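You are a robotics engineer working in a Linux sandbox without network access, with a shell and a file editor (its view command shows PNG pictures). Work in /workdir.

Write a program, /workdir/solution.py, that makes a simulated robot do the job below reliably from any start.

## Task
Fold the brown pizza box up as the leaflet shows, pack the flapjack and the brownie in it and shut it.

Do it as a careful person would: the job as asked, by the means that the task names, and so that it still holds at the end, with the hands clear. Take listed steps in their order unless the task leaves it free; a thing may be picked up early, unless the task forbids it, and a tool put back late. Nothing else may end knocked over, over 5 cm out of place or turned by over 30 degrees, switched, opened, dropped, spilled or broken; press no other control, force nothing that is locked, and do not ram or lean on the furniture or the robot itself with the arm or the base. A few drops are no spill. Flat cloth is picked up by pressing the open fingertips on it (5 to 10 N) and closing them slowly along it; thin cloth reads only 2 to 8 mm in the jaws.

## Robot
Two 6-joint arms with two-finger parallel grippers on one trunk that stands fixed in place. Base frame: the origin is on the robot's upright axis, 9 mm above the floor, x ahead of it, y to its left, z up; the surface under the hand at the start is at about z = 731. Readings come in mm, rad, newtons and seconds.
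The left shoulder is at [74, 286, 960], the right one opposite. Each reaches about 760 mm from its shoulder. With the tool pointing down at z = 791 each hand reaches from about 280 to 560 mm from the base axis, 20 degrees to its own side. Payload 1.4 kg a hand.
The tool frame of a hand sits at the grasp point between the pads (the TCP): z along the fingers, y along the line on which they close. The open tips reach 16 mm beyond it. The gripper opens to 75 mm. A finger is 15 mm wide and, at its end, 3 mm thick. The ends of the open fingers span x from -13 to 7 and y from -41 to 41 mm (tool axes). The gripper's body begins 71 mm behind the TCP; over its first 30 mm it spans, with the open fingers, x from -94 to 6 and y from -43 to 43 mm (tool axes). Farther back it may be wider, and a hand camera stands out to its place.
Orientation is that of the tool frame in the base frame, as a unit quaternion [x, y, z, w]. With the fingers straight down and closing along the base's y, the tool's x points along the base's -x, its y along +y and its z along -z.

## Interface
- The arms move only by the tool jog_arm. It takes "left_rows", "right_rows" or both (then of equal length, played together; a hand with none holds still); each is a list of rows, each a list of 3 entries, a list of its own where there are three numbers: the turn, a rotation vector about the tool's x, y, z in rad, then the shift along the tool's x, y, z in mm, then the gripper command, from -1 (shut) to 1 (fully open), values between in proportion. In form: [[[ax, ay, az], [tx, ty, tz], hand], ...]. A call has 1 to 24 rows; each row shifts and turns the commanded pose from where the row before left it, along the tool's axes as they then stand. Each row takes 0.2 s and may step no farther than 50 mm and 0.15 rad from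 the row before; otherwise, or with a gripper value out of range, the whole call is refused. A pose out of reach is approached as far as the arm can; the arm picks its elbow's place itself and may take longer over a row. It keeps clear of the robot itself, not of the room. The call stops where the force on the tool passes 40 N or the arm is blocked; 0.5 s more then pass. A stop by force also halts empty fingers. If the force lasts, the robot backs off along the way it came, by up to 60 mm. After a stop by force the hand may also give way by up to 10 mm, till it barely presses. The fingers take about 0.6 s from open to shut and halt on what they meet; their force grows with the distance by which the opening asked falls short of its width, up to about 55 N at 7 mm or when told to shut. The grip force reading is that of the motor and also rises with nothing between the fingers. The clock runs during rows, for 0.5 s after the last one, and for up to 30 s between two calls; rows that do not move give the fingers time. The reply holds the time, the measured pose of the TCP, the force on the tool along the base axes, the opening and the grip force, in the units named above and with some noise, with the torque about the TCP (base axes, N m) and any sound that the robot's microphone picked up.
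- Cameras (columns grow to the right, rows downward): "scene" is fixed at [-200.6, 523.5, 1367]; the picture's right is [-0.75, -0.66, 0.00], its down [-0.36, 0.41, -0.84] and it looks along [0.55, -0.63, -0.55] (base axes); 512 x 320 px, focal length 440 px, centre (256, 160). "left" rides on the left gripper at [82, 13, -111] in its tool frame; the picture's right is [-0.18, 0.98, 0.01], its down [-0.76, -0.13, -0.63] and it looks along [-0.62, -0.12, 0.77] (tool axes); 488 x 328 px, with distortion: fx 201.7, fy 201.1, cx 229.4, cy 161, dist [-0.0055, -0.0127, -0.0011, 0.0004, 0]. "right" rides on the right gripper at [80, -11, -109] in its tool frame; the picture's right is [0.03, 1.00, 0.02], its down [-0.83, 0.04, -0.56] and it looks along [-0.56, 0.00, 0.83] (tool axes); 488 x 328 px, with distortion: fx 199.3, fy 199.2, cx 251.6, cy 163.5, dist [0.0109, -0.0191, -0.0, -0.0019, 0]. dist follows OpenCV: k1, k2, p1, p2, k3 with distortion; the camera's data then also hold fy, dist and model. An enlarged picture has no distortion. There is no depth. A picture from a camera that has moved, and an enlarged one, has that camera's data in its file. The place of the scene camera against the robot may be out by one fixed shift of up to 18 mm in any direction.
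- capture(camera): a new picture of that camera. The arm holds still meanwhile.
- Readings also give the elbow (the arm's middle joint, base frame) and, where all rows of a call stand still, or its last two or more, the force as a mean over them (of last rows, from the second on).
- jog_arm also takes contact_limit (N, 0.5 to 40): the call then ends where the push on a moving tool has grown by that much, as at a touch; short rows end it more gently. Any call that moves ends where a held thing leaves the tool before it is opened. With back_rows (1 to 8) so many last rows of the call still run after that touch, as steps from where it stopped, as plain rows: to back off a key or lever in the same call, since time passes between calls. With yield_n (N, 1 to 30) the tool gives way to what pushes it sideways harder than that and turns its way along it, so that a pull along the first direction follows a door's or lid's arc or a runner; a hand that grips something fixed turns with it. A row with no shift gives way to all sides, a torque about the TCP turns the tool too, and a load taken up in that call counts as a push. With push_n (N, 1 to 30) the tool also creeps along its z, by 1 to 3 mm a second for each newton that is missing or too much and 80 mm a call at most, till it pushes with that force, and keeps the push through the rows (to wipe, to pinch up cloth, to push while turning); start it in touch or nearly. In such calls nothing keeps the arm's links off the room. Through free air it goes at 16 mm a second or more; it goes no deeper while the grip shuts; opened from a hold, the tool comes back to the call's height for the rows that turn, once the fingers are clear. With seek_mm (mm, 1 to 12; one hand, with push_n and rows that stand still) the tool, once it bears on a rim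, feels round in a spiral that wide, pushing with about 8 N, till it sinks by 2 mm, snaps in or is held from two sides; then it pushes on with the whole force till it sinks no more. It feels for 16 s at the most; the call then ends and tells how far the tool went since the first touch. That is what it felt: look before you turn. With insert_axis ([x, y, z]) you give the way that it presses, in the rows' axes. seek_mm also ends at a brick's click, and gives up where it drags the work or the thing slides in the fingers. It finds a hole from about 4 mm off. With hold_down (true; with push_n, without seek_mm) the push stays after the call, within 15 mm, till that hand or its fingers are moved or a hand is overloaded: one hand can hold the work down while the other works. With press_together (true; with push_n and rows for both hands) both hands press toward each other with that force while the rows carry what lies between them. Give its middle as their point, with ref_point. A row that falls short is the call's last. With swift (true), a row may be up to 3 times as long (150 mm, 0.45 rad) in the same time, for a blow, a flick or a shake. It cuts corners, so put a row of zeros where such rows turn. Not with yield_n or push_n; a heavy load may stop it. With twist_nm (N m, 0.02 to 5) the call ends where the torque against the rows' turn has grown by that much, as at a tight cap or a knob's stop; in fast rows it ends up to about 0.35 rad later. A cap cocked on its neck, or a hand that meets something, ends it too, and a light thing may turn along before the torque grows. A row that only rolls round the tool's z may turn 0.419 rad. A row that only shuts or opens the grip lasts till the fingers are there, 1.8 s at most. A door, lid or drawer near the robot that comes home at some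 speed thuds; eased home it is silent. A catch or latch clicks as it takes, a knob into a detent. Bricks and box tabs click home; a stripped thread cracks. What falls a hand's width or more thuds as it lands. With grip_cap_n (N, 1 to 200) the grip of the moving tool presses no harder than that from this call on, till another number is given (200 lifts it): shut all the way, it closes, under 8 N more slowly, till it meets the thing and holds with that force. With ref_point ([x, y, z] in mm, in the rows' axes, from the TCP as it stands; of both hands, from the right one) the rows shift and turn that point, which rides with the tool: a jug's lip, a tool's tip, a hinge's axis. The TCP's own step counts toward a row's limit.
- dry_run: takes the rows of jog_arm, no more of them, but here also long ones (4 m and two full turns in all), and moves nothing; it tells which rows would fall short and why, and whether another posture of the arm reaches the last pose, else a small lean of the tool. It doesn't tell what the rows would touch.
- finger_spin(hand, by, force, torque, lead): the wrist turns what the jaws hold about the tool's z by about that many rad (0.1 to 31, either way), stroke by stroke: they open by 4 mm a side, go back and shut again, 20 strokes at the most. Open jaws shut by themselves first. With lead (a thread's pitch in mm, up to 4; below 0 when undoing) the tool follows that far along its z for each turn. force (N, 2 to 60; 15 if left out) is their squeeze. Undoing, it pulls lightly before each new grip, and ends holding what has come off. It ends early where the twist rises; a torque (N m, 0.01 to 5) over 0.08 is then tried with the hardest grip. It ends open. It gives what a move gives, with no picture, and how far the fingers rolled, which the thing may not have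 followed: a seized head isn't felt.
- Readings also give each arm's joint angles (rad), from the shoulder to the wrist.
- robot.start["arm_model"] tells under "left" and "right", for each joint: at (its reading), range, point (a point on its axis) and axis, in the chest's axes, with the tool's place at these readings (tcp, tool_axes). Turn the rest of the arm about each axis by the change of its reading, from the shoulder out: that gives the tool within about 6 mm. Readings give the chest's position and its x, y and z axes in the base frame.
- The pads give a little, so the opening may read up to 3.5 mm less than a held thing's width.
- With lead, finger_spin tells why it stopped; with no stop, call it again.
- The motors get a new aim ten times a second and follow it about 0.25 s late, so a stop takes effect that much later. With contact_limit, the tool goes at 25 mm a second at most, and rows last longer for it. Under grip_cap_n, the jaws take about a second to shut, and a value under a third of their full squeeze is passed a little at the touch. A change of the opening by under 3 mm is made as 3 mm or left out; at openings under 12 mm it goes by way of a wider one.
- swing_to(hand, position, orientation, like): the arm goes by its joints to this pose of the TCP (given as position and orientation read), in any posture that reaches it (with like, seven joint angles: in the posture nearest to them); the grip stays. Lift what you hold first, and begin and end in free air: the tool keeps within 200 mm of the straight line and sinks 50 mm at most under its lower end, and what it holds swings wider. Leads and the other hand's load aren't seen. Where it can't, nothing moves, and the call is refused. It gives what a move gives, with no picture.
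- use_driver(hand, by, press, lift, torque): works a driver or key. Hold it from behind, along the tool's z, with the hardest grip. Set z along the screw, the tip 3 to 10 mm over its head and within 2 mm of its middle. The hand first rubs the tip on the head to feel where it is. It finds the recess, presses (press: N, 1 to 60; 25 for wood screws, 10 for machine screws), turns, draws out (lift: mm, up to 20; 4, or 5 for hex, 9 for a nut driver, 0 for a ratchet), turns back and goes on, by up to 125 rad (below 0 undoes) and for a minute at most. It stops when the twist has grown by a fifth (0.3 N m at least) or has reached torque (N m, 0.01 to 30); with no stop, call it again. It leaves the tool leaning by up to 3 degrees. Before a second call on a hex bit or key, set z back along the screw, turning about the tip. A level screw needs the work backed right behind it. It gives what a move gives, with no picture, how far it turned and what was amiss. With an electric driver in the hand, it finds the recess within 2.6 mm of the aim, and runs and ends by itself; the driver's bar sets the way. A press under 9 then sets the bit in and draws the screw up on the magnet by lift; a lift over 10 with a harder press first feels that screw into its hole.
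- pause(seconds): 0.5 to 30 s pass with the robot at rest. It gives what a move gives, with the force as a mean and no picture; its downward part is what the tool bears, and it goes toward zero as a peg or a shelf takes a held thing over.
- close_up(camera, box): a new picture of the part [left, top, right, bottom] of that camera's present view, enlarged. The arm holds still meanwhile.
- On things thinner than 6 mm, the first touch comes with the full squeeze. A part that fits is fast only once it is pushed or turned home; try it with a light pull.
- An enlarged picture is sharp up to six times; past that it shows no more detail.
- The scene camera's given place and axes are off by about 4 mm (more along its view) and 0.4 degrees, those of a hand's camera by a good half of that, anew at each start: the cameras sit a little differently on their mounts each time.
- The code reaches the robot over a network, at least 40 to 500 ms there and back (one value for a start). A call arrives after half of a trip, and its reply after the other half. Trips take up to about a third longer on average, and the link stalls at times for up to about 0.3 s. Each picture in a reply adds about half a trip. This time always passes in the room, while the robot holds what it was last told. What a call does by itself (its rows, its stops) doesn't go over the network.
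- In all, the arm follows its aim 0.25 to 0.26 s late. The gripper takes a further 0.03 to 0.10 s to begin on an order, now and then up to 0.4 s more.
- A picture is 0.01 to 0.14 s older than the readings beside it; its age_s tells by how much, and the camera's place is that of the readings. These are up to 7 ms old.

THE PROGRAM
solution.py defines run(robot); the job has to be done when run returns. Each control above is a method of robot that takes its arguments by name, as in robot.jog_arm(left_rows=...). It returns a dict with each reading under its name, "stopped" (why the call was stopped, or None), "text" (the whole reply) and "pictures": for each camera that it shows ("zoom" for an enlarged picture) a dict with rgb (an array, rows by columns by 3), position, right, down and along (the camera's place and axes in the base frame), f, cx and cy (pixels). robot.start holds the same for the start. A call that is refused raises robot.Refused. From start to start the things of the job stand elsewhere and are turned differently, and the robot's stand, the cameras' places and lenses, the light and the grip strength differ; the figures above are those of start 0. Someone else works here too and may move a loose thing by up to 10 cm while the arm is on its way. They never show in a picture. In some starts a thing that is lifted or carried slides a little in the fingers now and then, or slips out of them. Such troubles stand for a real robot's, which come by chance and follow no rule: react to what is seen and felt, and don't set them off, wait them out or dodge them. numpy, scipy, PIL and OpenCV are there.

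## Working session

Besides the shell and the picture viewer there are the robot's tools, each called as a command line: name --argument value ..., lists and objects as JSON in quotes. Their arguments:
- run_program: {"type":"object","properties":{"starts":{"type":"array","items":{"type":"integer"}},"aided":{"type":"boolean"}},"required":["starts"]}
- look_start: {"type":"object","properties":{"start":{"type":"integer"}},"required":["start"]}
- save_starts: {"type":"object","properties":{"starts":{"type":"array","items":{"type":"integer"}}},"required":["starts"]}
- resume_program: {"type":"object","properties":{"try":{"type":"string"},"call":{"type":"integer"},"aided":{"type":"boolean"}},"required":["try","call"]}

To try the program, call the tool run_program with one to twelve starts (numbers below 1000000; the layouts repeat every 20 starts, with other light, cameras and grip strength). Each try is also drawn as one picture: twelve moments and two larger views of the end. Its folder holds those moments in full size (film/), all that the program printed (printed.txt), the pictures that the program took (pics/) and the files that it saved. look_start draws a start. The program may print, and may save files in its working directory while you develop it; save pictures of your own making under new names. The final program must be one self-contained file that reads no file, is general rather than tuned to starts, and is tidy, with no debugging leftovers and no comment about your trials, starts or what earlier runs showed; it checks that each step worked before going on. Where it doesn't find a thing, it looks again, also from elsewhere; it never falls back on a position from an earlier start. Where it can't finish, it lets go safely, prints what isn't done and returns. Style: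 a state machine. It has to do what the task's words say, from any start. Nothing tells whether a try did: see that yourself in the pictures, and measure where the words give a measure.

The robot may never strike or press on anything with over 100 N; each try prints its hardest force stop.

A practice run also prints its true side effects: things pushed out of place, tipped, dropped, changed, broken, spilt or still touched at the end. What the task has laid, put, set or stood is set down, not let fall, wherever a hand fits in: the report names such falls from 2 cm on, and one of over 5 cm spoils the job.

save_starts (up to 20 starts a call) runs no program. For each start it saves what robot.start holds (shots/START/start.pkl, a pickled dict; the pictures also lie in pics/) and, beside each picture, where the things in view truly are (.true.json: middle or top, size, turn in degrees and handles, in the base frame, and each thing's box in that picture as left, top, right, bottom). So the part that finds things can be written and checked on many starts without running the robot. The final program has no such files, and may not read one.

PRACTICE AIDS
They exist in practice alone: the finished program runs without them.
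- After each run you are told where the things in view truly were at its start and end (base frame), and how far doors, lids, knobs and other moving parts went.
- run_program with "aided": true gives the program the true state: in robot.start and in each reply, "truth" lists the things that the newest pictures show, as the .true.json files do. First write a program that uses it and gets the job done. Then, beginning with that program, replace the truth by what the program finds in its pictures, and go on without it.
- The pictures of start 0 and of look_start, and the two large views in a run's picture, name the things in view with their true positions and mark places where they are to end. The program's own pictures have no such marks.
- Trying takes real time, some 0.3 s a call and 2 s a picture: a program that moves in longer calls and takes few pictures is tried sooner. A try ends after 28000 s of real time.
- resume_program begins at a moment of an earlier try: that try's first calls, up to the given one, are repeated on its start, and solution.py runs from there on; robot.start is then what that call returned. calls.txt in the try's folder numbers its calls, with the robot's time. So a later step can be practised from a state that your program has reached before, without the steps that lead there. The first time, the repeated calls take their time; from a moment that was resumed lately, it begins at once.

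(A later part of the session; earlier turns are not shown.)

```bash
cd /workdir && ls && wc -l dev/*.py
```

```text
__pycache__
build.py
d.sh
dev
ed.py
feas.py
mock.py
my
old
pics
runs
shots
show.py
solution.py
start0
   155 dev/arm.py
    89 dev/belief.py
    90 dev/box.py
    60 dev/clear.py
   108 dev/dbg.py
   447 dev/fold.py
   211 dev/job.py
   133 dev/kin.py
   228 dev/look.py
    95 dev/pack.py
   295 dev/rig.py
   303 dev/see.py
    20 dev/truth.py
    14 dev/viz.py
  2248 total
```

```bash
cd /workdir && cat dev/fold.py
```

```text
from look import *  #DEV

CREASE_MOMENT = 200.0       # N mm that it takes to bend a long crease
TILTS = (0, 10, -10, 20, -20, 30, -30, 40, -40)
FRONT = ("front", "top", "inner")
LOCKED = dict.fromkeys(FRONT + ("side+", "side-", "front ear+", "front ear-"), 90.0)
WALL = SIDE_END - SIDE_U
SHUT, TIGHT, LOOSE = 1.0, 9.3, 12.5         # openings; the last two are for the double front wall
HEEL = np.array([-94.0, 0.0, -71.0])        # the corner of the gripper's body


def sprung_back(angle):
    """About where a crease comes to rest after it was bent so far."""
    return 0.57 * (angle - 8)


def on_panel(radius, angle):
    """Place (outward from the crease, above the table) on the outer face of a panel at this angle."""
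    return polar(radius, angle) + CARD / 2 * np.array([sin(angle), 1 - cos(angle)])


class Stance(namedtuple("Stance", "rig name along tilt facing lean", defaults=(0, 0, 1, 0))):
    """A way for a hand to stand astride a crease that lies on the table, with an outer and an inner finger."""
    def __repr__(self): return str(self[1:])  #DEV

    def axes(self):
        """Outward, up and along the crease, from the table under it."""
        _, point, direction, _ = PANELS[self.name]
        out = np.array([*direction, 0.0])
        along = np.cross(out, UP)
        return self.rig.box() @ frame(np.c_[out, UP, along], np.r_[point, 0] + self.along * np.abs(along))

    def finger(self, width, which=1):
        """The lower inner corner of the outer (1) or inner (-1) fingertip, in the hand's axes."""
        return TIP + [-5 * np.sign(self.tilt * self.facing), which * self.facing * width / 2, 0]

    def way(self, place, lean, width, push=(0, 0), which=1, opening=None, step=5.0, touch=None):
        """That fingertip at a place (outward, up), the hand's top leaning outward by some degrees."""
        axes, at = self.axes(), self.finger(width, which)
        y, z = self.facing * np.array([cos(lean), -sin(lean), 0]), -np.array([sin(lean), cos(lean), 0])
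        R = np.c_[np.cross(y, z), y, z] @ turn([0, np.radians(self.tilt) * self.facing, 0])
        return Way(axes @ frame(R, np.r_[place, 0] - R @ at), width if opening is None else opening,
                   axes[:3, :2] @ push, step, at, touch)

    def leading(self, place, push=(0, 0), step=5.0, width=SHUT):
        """The back of the inner fingertip at a place."""
        return self.way(place + np.array([2.5, 0]), self.lean, width, push, -1, step=step)

    def swing_axes(self, angle):
        """Onward, toward the crease and along it, for a panel at this angle."""
        return self.axes()[:3, :3] @ turn([0, 0, np.radians(angle + 90)])

    def on_edge(self, shape, bite):
        """The place that lies a bite past the inner wall's edge, for these angles of the three front creases."""
        T = inverse(self.axes()) @ self.rig.box() @ panel_frames(dict(zip(FRONT, shape)))["inner"]
        return apply(T, (0, INNER_END, 0))[:2] - polar(bite, max(90 - self.lean, sum(shape)))


def stances(rig, name, alongs=(0,), leans=(0,)):
    return [Stance(rig, name, along, tilt, facing, lean)
            for tilt, lean, along, facing in product(TILTS, leans, alongs, (1, -1))]


def pressing_pose(rig, place, heading, tilt, facing, height=CARD):
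    """Both open fingertips on a place of the blank, the hand's top tilted toward a heading."""
    back = np.array([cos(heading), sin(heading), 0])
    z = -cos(tilt) * UP - sin(tilt) * back
    y = facing * np.cross(UP, back)
    R = np.c_[np.cross(y, z), y, z]
    return rig.box() @ frame(R, np.r_[place, height] - R @ (TIP - [4 * facing * (tilt > 0), 0, 0]))


def pressing_options(arm, places):
    sign = 1 if arm.side == "left" else -1
    return [(place, sign * heading, tilt, facing) for tilt, place, heading, facing
            in product((0, 15, 30, 38, 45), places, (90, 115, 65, 140, 40, 180), (1, -1))]


def press_down(rig, arm, way):
    rig.go(arm, Way(frame(origin=12 * UP) @ way.pose, step=15), Way(way.pose, step=4),
           Way(way.pose, push=-4 * UP, step=2), Way(way.pose, push=way.push[:3], step=8))


def take_stand(rig, arm, plan, options, places, force, angles=None, brace=0):
    """Brings the working hand over its first waypoint and has the other one press the box down at one of the
    places, out of the way of the panels at these angles and with room to brace. Gives the option that was chosen."""
    def hold(option):
        pose = pressing_pose(rig, *option)
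        return ([Way(pose, 50, -force * UP, touch=()), Way(pressing_pose(rig, *option, 85), 50)]
                + [Way(pose, 50, brace - force * UP)] * bool(np.any(brace)))

    holder = rig.other(arm)
    with rig.supposing(angles or {}):
        option, holding = rig.choose_both(arm, plan, options, hold, pressing_options(holder, places))
    approach(rig, arm, plan(option)[0])
    rig.hover(holder, hold(holding)[0], first=False)
    press_down(rig, holder, hold(holding)[0])
    return option


def drag_box(rig, to):
    """Slides the flat blank toward a place with the open fingertips pressed on its floor."""
    arm = rig.right

    def plan(option):
        shift = lying(*to, TABLE) @ inverse(rig.box())
        pose, above = pressing_pose(rig, *option), pressing_pose(rig, *option, 85)
        return [Way(pose, FULL_OPEN, -14 * UP, touch=()), Way(shift @ pose, FULL_OPEN, -14 * UP, on_box=True),
                Way(above, FULL_OPEN), Way(shift @ above, FULL_OPEN, on_box=True)]

    option = rig.choose(arm, plan, pressing_options(arm, [(0, -40), (0, 0), (40, -40)]))
    approach(rig, arm, plan(option)[0])
    first, last = plan(option)[:2]
    press_down(rig, arm, first)
    before, path = apply(arm.pose(), TIP), last.pose[:3, 3] - first.pose[:3, 3] + (1e-3, 0, 0)
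    shares = np.linspace(0, 1, int(np.linalg.norm(path) / 35) + 2)[1:]
    axes = np.c_[unit(path), np.cross(UP, unit(path)), UP]
    rig.follow(arm, [Way(blend(first.pose, last.pose, share), step=5) for share in shares], [axes] * len(shares),
               (0, -5, -14), (14, 5, -14), (2, 0, -14), 3)
    rig.box_moved(5, 0.05, rig.places[-1] + (apply(arm.pose(), TIP) - before) * [1, 1, 0])
    rig.lift_off(arm)


def pinch_side(rig, name, to):
    """Takes a standing side between the fingers, which sets it upright, with room to slide the box to a place.
    Gives the hand's poses here and there."""
    arm = rig.right

    def plan(stance):
        shift = lying(*to, TABLE) @ inverse(rig.box())
        here = [stance.way((33, height), stance.lean, 56, step=10, touch=(name,)) for height in (85, 20)]
        here.append(stance.way((1.5, 20), stance.lean, CARD, opening=SHUT, touch=(name,)))
        return here + [Way(shift @ way.pose, 56, on_box=True) for way in here[::2]]

    stance = rig.choose(arm, plan, stances(rig, name, (0, -20, 20), (-2,)))
    approach(rig, arm, plan(stance)[0])
    _, astride, pinching, _, there = plan(stance)
    rig.expect({name: rig.angles[name] + 4})
    rig.go(arm, astride, grip_cap_n=200)
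    rig.trim(arm, 2)
    rig.go(arm, pinching, rest=3)
    return pinching.pose, there.pose


def carry_box(rig, to):
    """Takes the box by its standing far side and slides it to a place (x, y, yaw)."""
    arm, (here, there) = rig.right, pinch_side(rig, "side+", to)
    hold, raised = inverse(arm.pose()) @ rig.box(), frame(origin=4 * UP)
    rig.go(arm, Way(raised @ here, step=2), Way(raised @ there, step=5))
    rig.trim(arm, 2)
    moved = arm.pose() @ hold
    rig.box_moved(4, 0.03, [*moved[:2, 3], np.arctan2(moved[1, 0], moved[0, 0])])
    rig.go(arm, Way(there, step=2), Way(there, 50, step=4))
    rig.lift_off(arm)


def straighten(rig, name):
    """Holds a side that leans outward upright for a while."""
    arm, (here, _) = rig.right, pinch_side(rig, name, rig.places[-1])
    rig.trim(arm, 2)
    debug("straight", name, watch(rig))  #DEV
    rig.wait(30)
    rig.go(arm, Way(here, 50, step=2))
    rig.lift_off(arm)


def pry_up(rig, name, arm, alongs, holds, force):
    """Lifts a flat panel off the table by a fingertip that pushes hard on its cut edge, against the other hand."""
    holder, depth = rig.other(arm), depth_of(name)
    angles = (10, 22, 36, 50, 62) + (75,) * (name == "inner")
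    brace = (force - 8) * Stance(rig, name).axes()[:3, 0]

    def at(stance, place, push=(0, 0), step=4):
        return stance.way(place, stance.lean, 9 / sin(stance.lean), push, step=step)

    def plan(stance):
        return [at(stance, (depth + 7, 85)), at(stance, (depth - 50, 10))] + [
            at(stance, on_panel(depth, angle), polar(-force, angle - 17)) for angle in (0, angles[-1])]

    stance = take_stand(rig, arm, plan, stances(rig, name, alongs, (14, 10, 7.5)), holds, 24, brace=brace)
    rig.expect({"front": 3, "top": 15, name: 18} if name == "inner" else {name: sprung_back(angles[-1])})
    rig.go(arm, at(stance, (depth + 7, 7), step=12), grip_cap_n=200)
    rig.trim(arm, 1.5)
    rig.go(arm, at(stance, (depth + 6, 0), step=3), at(stance, (depth + 6, 0), (0, -5)), at(stance, (depth, 0), (-4, -5), 2))
    hold = Way(holder.goal(), push=holder.push[:3], step=2)
    rig.play({arm: arm.lines([at(stance, (depth, 0), (-force, -3))]),
              holder: holder.lines([Way(hold.pose, push=hold.push[:3] + brace, step=2)])})
    tell(rig, 'loaded', arm)  #DEV
    rig.follow(arm, [at(stance, on_panel(depth, angle), step=3) for angle in angles], map(stance.swing_axes, angles),
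               (0, force, -2), (12, force, 2), (2, force, 0))
    rig.play({arm: arm.lines([Way(arm.goal(), step=5)]), holder: holder.lines([hold])})
    rig.lift_off(arm)
    rig.lift_off(holder)


def bend_over(rig, name, alongs, holds, to_angle, dwell):
    """Pushes a panel whose edge is off the table round its crease and keeps it there for some seconds,
    while the other hand holds the blank."""
    arm, depth, begin, width = rig.right, depth_of(name), rig.angles[name], 45
    bite = min(depth * sin(begin), 14)

    def at(stance, angle, push=0.0):
        place = on_panel(depth, angle) - (0, bite) if angle < 80 else on_panel(depth - 13, angle)
        return stance.way(place, stance.lean, width, polar(push, angle + 90))

    def behind(stance, height):
        return stance.way((depth * cos(begin) + 7, height), stance.lean, width, step=12)

    def plan(stance):
        return [behind(stance, 85), at(stance, begin, 6), at(stance, 90, 8), at(stance, to_angle, 14)]

    stance = take_stand(rig, arm, plan, stances(rig, name, alongs, (12, 5)), holds, 18, {name: 0.87 * to_angle})
    rig.expect({name: max(sprung_back(to_angle), begin + 5)})
    low = depth * sin(begin) - bite
    rig.go(arm, behind(stance, low + 6))
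    rig.trim(arm, 1.5)
    rig.go(arm, stance.way((depth * cos(begin) + 2, low), stance.lean, width, (0, -2 * (low < 2))))
    angles = np.linspace(to_angle, begin + 8, max(int((to_angle - begin) / 16), 0) + 1)[::-1]
    rig.follow(arm, [at(stance, angle) for angle in angles], map(stance.swing_axes, angles),
               (3, 0, -2), (20, 4, 2), (CREASE_MOMENT / depth, 3 * (begin < 50), 0))
    debug("bent", name, watch(rig))  #DEV
    rig.wait(dwell)
    rig.go(arm, *[at(stance, angle) for angle in np.linspace(to_angle, 0.48 * to_angle + 8, 4)])
    rig.lift_off(arm)
    rig.lift_off(rig.other(arm))


def ear_way(rig, name, angle, heading, tilt, lift=0.0):
    """Shut fingertips against the outer face of an ear that stands on its side wall."""
    _, (u, v), (_, end), _ = PANELS[name]
    T = panel_frames({**rig.angles, name: angle})[name]
    z = -cos(tilt) * UP - sin(tilt) * np.array([cos(heading), sin(heading), 0])
    y = unit(np.cross(z, [cos(heading), sin(heading), 0]))
    R = np.c_[np.cross(y, z), y, z]
    offsets = (FINGER[:, :3] - TIP) * [1, 0, 1] @ R.T
    reach = (offsets @ T[:3, 2])[offsets[:, 2] < 20].max() + 4
    tip = apply(T, [np.sign(u) * (SIDE_U + 25), v + end * 36, -reach])
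    return Way(rig.box() @ frame(R, tip + lift * UP - R @ TIP), SHUT, step=5 + lift, touch=(name, PANELS[name][0]))


def tuck_ear(rig, name, arm, to_angle):
    """Swings an ear into the box while the other hand holds it. The fingers lead with their straight edge,
    or are tilted till their sloping one is steep."""
    end, angles = PANELS[name][2][1], np.linspace(rig.angles[name] - 16, to_angle, 9)

    def plan(option):
        return [ear_way(rig, name, angles[0], *option, 55)] + [ear_way(rig, name, a, *option) for a in angles[::4]]

    options = ([(off - 90 * end, tilt) for tilt in (0, 12, -10) for off in (0, 15, -15, 30, -30)]
               + [(off + 90 * end, tilt) for tilt in (26, 34) for off in (0, 20, -20, 40, -40, 65, -65, 90, -90)])
    option = take_stand(rig, arm, plan, options, [(0, -55 * end), (0, -80 * end)], 12)
    rig.expect({name: sprung_back(to_angle)})
    rig.go(arm, Way(ear_way(rig, name, angles[0], *option).pose, step=8), grip_cap_n=200)
    rig.trim(arm, 2)
    rig.go(arm, *[ear_way(rig, name, angle, *option) for angle in angles[1:]])
    rig.trim(arm, 2)
    debug("ear", name, watch(rig))  #DEV
    rig.go(arm, *[ear_way(rig, name, to_angle - back, *option) for back in (25, 50)])
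    rig.lift_off(arm)
    rig.lift_off(rig.other(arm))


def front_shape(rig):
    return [rig.angles[name] for name in FRONT]


def rolling(stance, shape, force=0.0):
    """The inner finger on the inner wall, and the outer one close behind the front wall, lest this gives way."""
    stance = stance._replace(lean=np.interp(sum(shape), (160, 240), (stance.lean, 2)))
    place = stance.on_edge(shape, 10)
    wall = np.array([on_panel(radius, shape[0]) - place for radius in range(51, 0, -5)])
    beside = wall @ polar(1, 90 - stance.lean) > min(-6, wall[1] @ polar(1, 90 - stance.lean))
    width = (wall[beside] @ polar(1, -stance.lean)).max() + 3
    return stance.leading(place, polar(force, sum(shape) + 90), width=max(width, SHUT))


def heeled(stance):
    """Both walls held loosely near one end, the hand tilted so that its heel lies on their ridge."""
    return Way(stance._replace(tilt=27).way((2.5, 14), 0, LOOSE).pose, LOOSE, step=3, on_box=True)


def stand_before_front(rig, locking=False):
    def plan(stance):
        ways = [stance.leading((110, 85)), stance.leading(stance.on_edge(shape, 0) + (10, 0)),
                stance.leading(stance.on_edge((95, 46, 44), 11), (-2, -8))]
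        return ways + [rolling(stance, (70, 26, 26)), rolling(stance, (82, 44, 58), 12), rolling(stance, (88, 52, 104), 8),
                       stance.way((2, 15), 0, 18), heeled(stance)] * locking

    shape = front_shape(rig)
    options = stances(rig, "front", leans=(24,))
    if locking:
        options = [Stance(rig, "front", along, tilt, 1, 24) for tilt, along in product((0, 7, -7), (-55, -45, -62))]
    return take_stand(rig, rig.left, plan, options, [(0, -45), (-25, -45), (0, -125)], 16, dict.fromkeys(FRONT, 90))


def raise_front(rig):
    """Lifts the front by the inner wall's edge till the front wall is upright, and curls the two creases on it."""
    arm, stance, begin = rig.left, stand_before_front(rig), front_shape(rig)
    bite = min(stance.on_edge(begin, 0)[1] - 1, 12)
    touch = stance.on_edge(begin, bite)
    shapes = [(front, 12, 10) for front in (6, 16, 28, 44, 60, 78) if front > begin[0] + 4]
    shapes = np.maximum(shapes + [(93, 17, 14), (95, 30, 22), (95, 42, 32), (95, 46, 44)], (0, begin[1] + 6, begin[2] + 6))
    rig.expect({"front": 55, "top": 24, "inner": 22})
    rig.go(arm, stance.leading(touch + (9, 5), step=12), grip_cap_n=200)
    rig.trim(arm, 1.5)
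    rig.go(arm, stance.leading(touch + (6, 0)), stance.leading(touch, (-2, 0)))
    rig.follow(arm, [stance.leading(stance.on_edge(shape, bite)) for shape in shapes],
               [stance.swing_axes(sum(shape)) for shape in shapes], (1, -1, -2), (10, 2.5, 2), (2, 1.5, 0))
    rig.go(arm, stance.leading((-10, 84)), stance.leading((45, 84)), stance.leading((70, 95)))
    rig.lift_off(arm, 120)
    rig.lift_off(rig.right)


def roll_and_lock(rig):
    """Rolls the inner wall down over the ears and takes both walls between the fingers. The gripper's heel then
    presses on their ridge while the fingers close, till the tabs click into their slots."""
    arm, stance, begin = rig.left, stand_before_front(rig, True), front_shape(rig)
    shapes = [(front, 0, 0) for front in (25, 40, 55) if front > begin[0] + 8]
    shapes += [(70, 26, 26), (78, 33, 35), (81, 39, 46), (82, 44, 58), (83, 46, 74), (85, 48, 89), (88, 52, 104)]
    shapes = np.maximum(shapes, np.minimum((0, begin[1] + 5, begin[2] + 8), (0, 44, 85)))
    near = rolling(stance, np.subtract(begin, (6, 0, 10)))
    rig.expect({"front": 58, "top": 33, "inner": 65})
    rig.go(arm, stance.leading((80, 105), step=14), Way(frame(origin=20 * UP) @ near.pose, near.opening, step=12), near,
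           grip_cap_n=200)
    rig.trim(arm, 1.5)
    rolled = rig.follow(arm, [rolling(stance, shape) for shape in shapes], [stance.swing_axes(sum(shape)) for shape in shapes],
                        (1, -5 * (sum(begin[1:]) > 70), -2), (20, 2.5, 2), (3, 0.5, 0))
    if rolled >= len(shapes) - 1:
        rig.heard, holding = "", stance.way((2.5, 15), 0, LOOSE, step=3)
        rig.go(arm, holding, rest=4)
        tell(rig, 'pinched', arm)  #DEV
        rig.lift_off(rig.right)
        rig.go(arm, heeled(stance))
        for force, opening in ((6, LOOSE), (13, LOOSE), *product((20, 26, 31), (LOOSE, TIGHT))):
            if rig.heard.count("click") < 2:
                rig.go(arm, Way(heeled(stance).pose, opening, -force * UP, 5, HEEL), rest=4)
                tell(rig, 'F %d' % force, arm)  #DEV
        if "click" in rig.heard:
            rig.angles = {**rig.angles, **LOCKED}
        rig.go(arm, heeled(stance), holding, stance.way((10, 20), 0, 28), rest=3)
    else:
        rig.go(arm, *[rolling(stance, shape) for shape in shapes[rolled::-1]], near)
    rig.lift_off(arm, 115)
    rig.lift_off(rig.right)


def lid_end(rig, radius=LID_V - FLAP_V, lid=None):
    """A place on the lid, from the back wall's foot."""
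    back = rig.angles["back"]
    return polar(WALL, back) + polar(radius, back + (rig.angles["lid"] if lid is None else lid))


def lift_lid(rig):
    """Swings the flat lid up by the overhang of its flap, so that its end stays off the table."""
    radius = LID_V - FLAP_V + 0.45 * depth_of("flap") * cos(rig.angles["flap"])

    def plan(stance):
        return ([stance.leading((250, 85), step=12), stance.leading((250, 9), step=12), stance.leading((WALL + radius + 4, 8))]
                + [stance.leading(lid_end(rig, radius, lid), step=10) for lid in (7, 18, 30, 42, 54, 64)])

    stance = take_stand(rig, rig.right, plan, stances(rig, "back", leans=(54, 46)), [(0, 12)], 14)
    ways = plan(stance)
    rig.expect({"lid": 20, "back": 0})
    rig.go(rig.right, ways[1], grip_cap_n=200)
    rig.trim(rig.right, 1.5)
    rig.go(rig.right, *ways[2:])
    debug("lid", watch(rig))  #DEV
    rig.go(rig.right, *ways[-2:3:-1], stance.leading((250, 60), step=10), ways[0])
    rig.lift_off(rig.left)


def raise_back(rig):
    """Reaches under the lid with shut fingers, wedges them under its crease and pushes the back wall upright."""
    arm, begin = rig.right, rig.angles["back"]

    def plan(stance):
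        return [stance.leading((255, 85)), stance.leading((235, 14)), stance.leading((50, 5)),
                stance.leading(on_panel(40, 92), (-8, 0))]

    stance = take_stand(rig, arm, plan, stances(rig, "back", leans=(54, 50)), [(0, 12), (0, 40)], 22, {"back": 90, "lid": 3})
    rig.expect({"back": 33, "lid": 22})
    under = [(WALL, 0) + polar(*place) for place in ((147, 5), (145, 25), (135, 45), (110, 62), (25, 62))]
    rig.go(arm, stance.leading((250, 14), step=15), *[stance.leading(place, step=14) for place in under], grip_cap_n=200)
    if begin < 8:
        rig.trim(arm, 1.5)
        rig.go(arm, stance.way((56, 0), stance.lean, SHUT, (0, -3)), stance.way((51, 0), stance.lean, SHUT, (-6, -2), step=4))
    angles = [angle for angle in (10, 22, 36, 50, 64, 78, 92) if angle > min(begin, 60)]
    rig.follow(arm, [stance.leading(polar(50, a) + (0, 3) if a < 30 else on_panel(44, a)) for a in angles],
               map(stance.swing_axes, angles), (2, 1, -2), (11, 6, 2), (4, 6, 0))
    rig.wait(10)
    rig.go(arm, stance.leading(polar(44, 60), step=8), stance.leading((70, 35), step=12), stance.leading((215, 80), step=20))
    rig.lift_off(rig.left)


def shut_lid(rig):
    """The right hand pushes the back wall upright with one finger and lays the lid over with the other. The left
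    one backs the box meanwhile, then pushes the flap in behind the front wall, and the lid is pressed home."""
    left, right = rig.arms
    behind = max(lid_end(rig)[0] + 45, 110)

    def backing(stance):
        return [stance.leading((16, 85)), stance.leading((16, 32), step=12), stance.way((20, 56), 12, SHUT)]

    def closing(stance):
        return [stance.way((behind, 85), 50, 30), stance.way((behind, 30), stance.lean, 30, step=14),
                stance.way((2, 36), stance.lean, FULL_OPEN), stance.way((2, 36), 10, FULL_OPEN, (-6, -10))]

    def laid_over(lean, push):
        way = back.way((1, 37), lean, FULL_OPEN, push)
        return Way(way.pose, FULL_OPEN, way.push[:3], 5, back.finger(FULL_OPEN, -1))

    with rig.supposing({"back": 90, "lid": 90}):
        front, back = rig.choose_both(left, backing, stances(rig, "front", leans=(38,)),
                                      closing, stances(rig, "back", leans=(66, 58)))
    approach(rig, left, backing(front)[0])
    rig.travel(right, right.joints_for(closing(back)[0].pose), 30)
    rig.expect({"back": 88, "lid": 93, "flap": 85})
    rig.go(left, backing(front)[1], grip_cap_n=200)
    rig.trim(left, 2)
    rig.go(left, front.leading((1, 32), (-1, 0)))
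    rig.go(right, closing(back)[1], back.way((110, 30), back.lean, 30, step=12),
           *[back.way((out, 30), back.lean, FULL_OPEN, step=8) for out in (110, 45)], grip_cap_n=200)
    rig.go(right, *[back.way(on_panel(37, a), back.lean, FULL_OPEN, polar(a / 18, a + 90), step=3) for a in (55, 70, 82, 92)])
    tell(rig, 'upright', right)  #DEV
    rig.go(right, *[back.way((1, 37), lean, FULL_OPEN, (-6, 0), step=4) for lean in (48, 34, 20)], rest=3)
    rig.go(right, back.way((1, 37), 20, FULL_OPEN, (-1, 0)))
    tell(rig, 'eased', right)  #DEV
    rig.go(left, front.leading((18, 36)))
    front = front._replace(lean=12)
    rig.go(left, front.leading((22, 56)))
    rig.trim(left, 1.5)
    snap(rig, (0, 40, 50), 200)  #DEV
    rig.follow(left, [front.leading((out, 56)) for out in (8, 0, -6, -11)], [front.swing_axes(90)] * 4,
               (0, -1, -2), (8, 1, 2), (1, 0, 0), 2.5)
    tell(rig, 'pushed', left)  #DEV
    snap(rig, (0, 40, 50), 200)  #DEV
    for lean, force in ((16, 2), (13, 5)):
        rig.go(right, laid_over(lean, (-3, -force)))
    tell(rig, 'pressed', right)  #DEV
    rig.go(left, front.leading((-8, 56)), front.leading((15, 58)))
    for force in (5, 8):
        rig.go(right, laid_over(8, (-1, -force)))
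    tell(rig, 'home', right)  #DEV
    rig.go(right, back.way((1, 37), 8, FULL_OPEN), back.way((12, 45), 8, FULL_OPEN))
    rig.lift_off(right, 110)
    rig.lift_off(left, 110)
    rig.wait(5)
```

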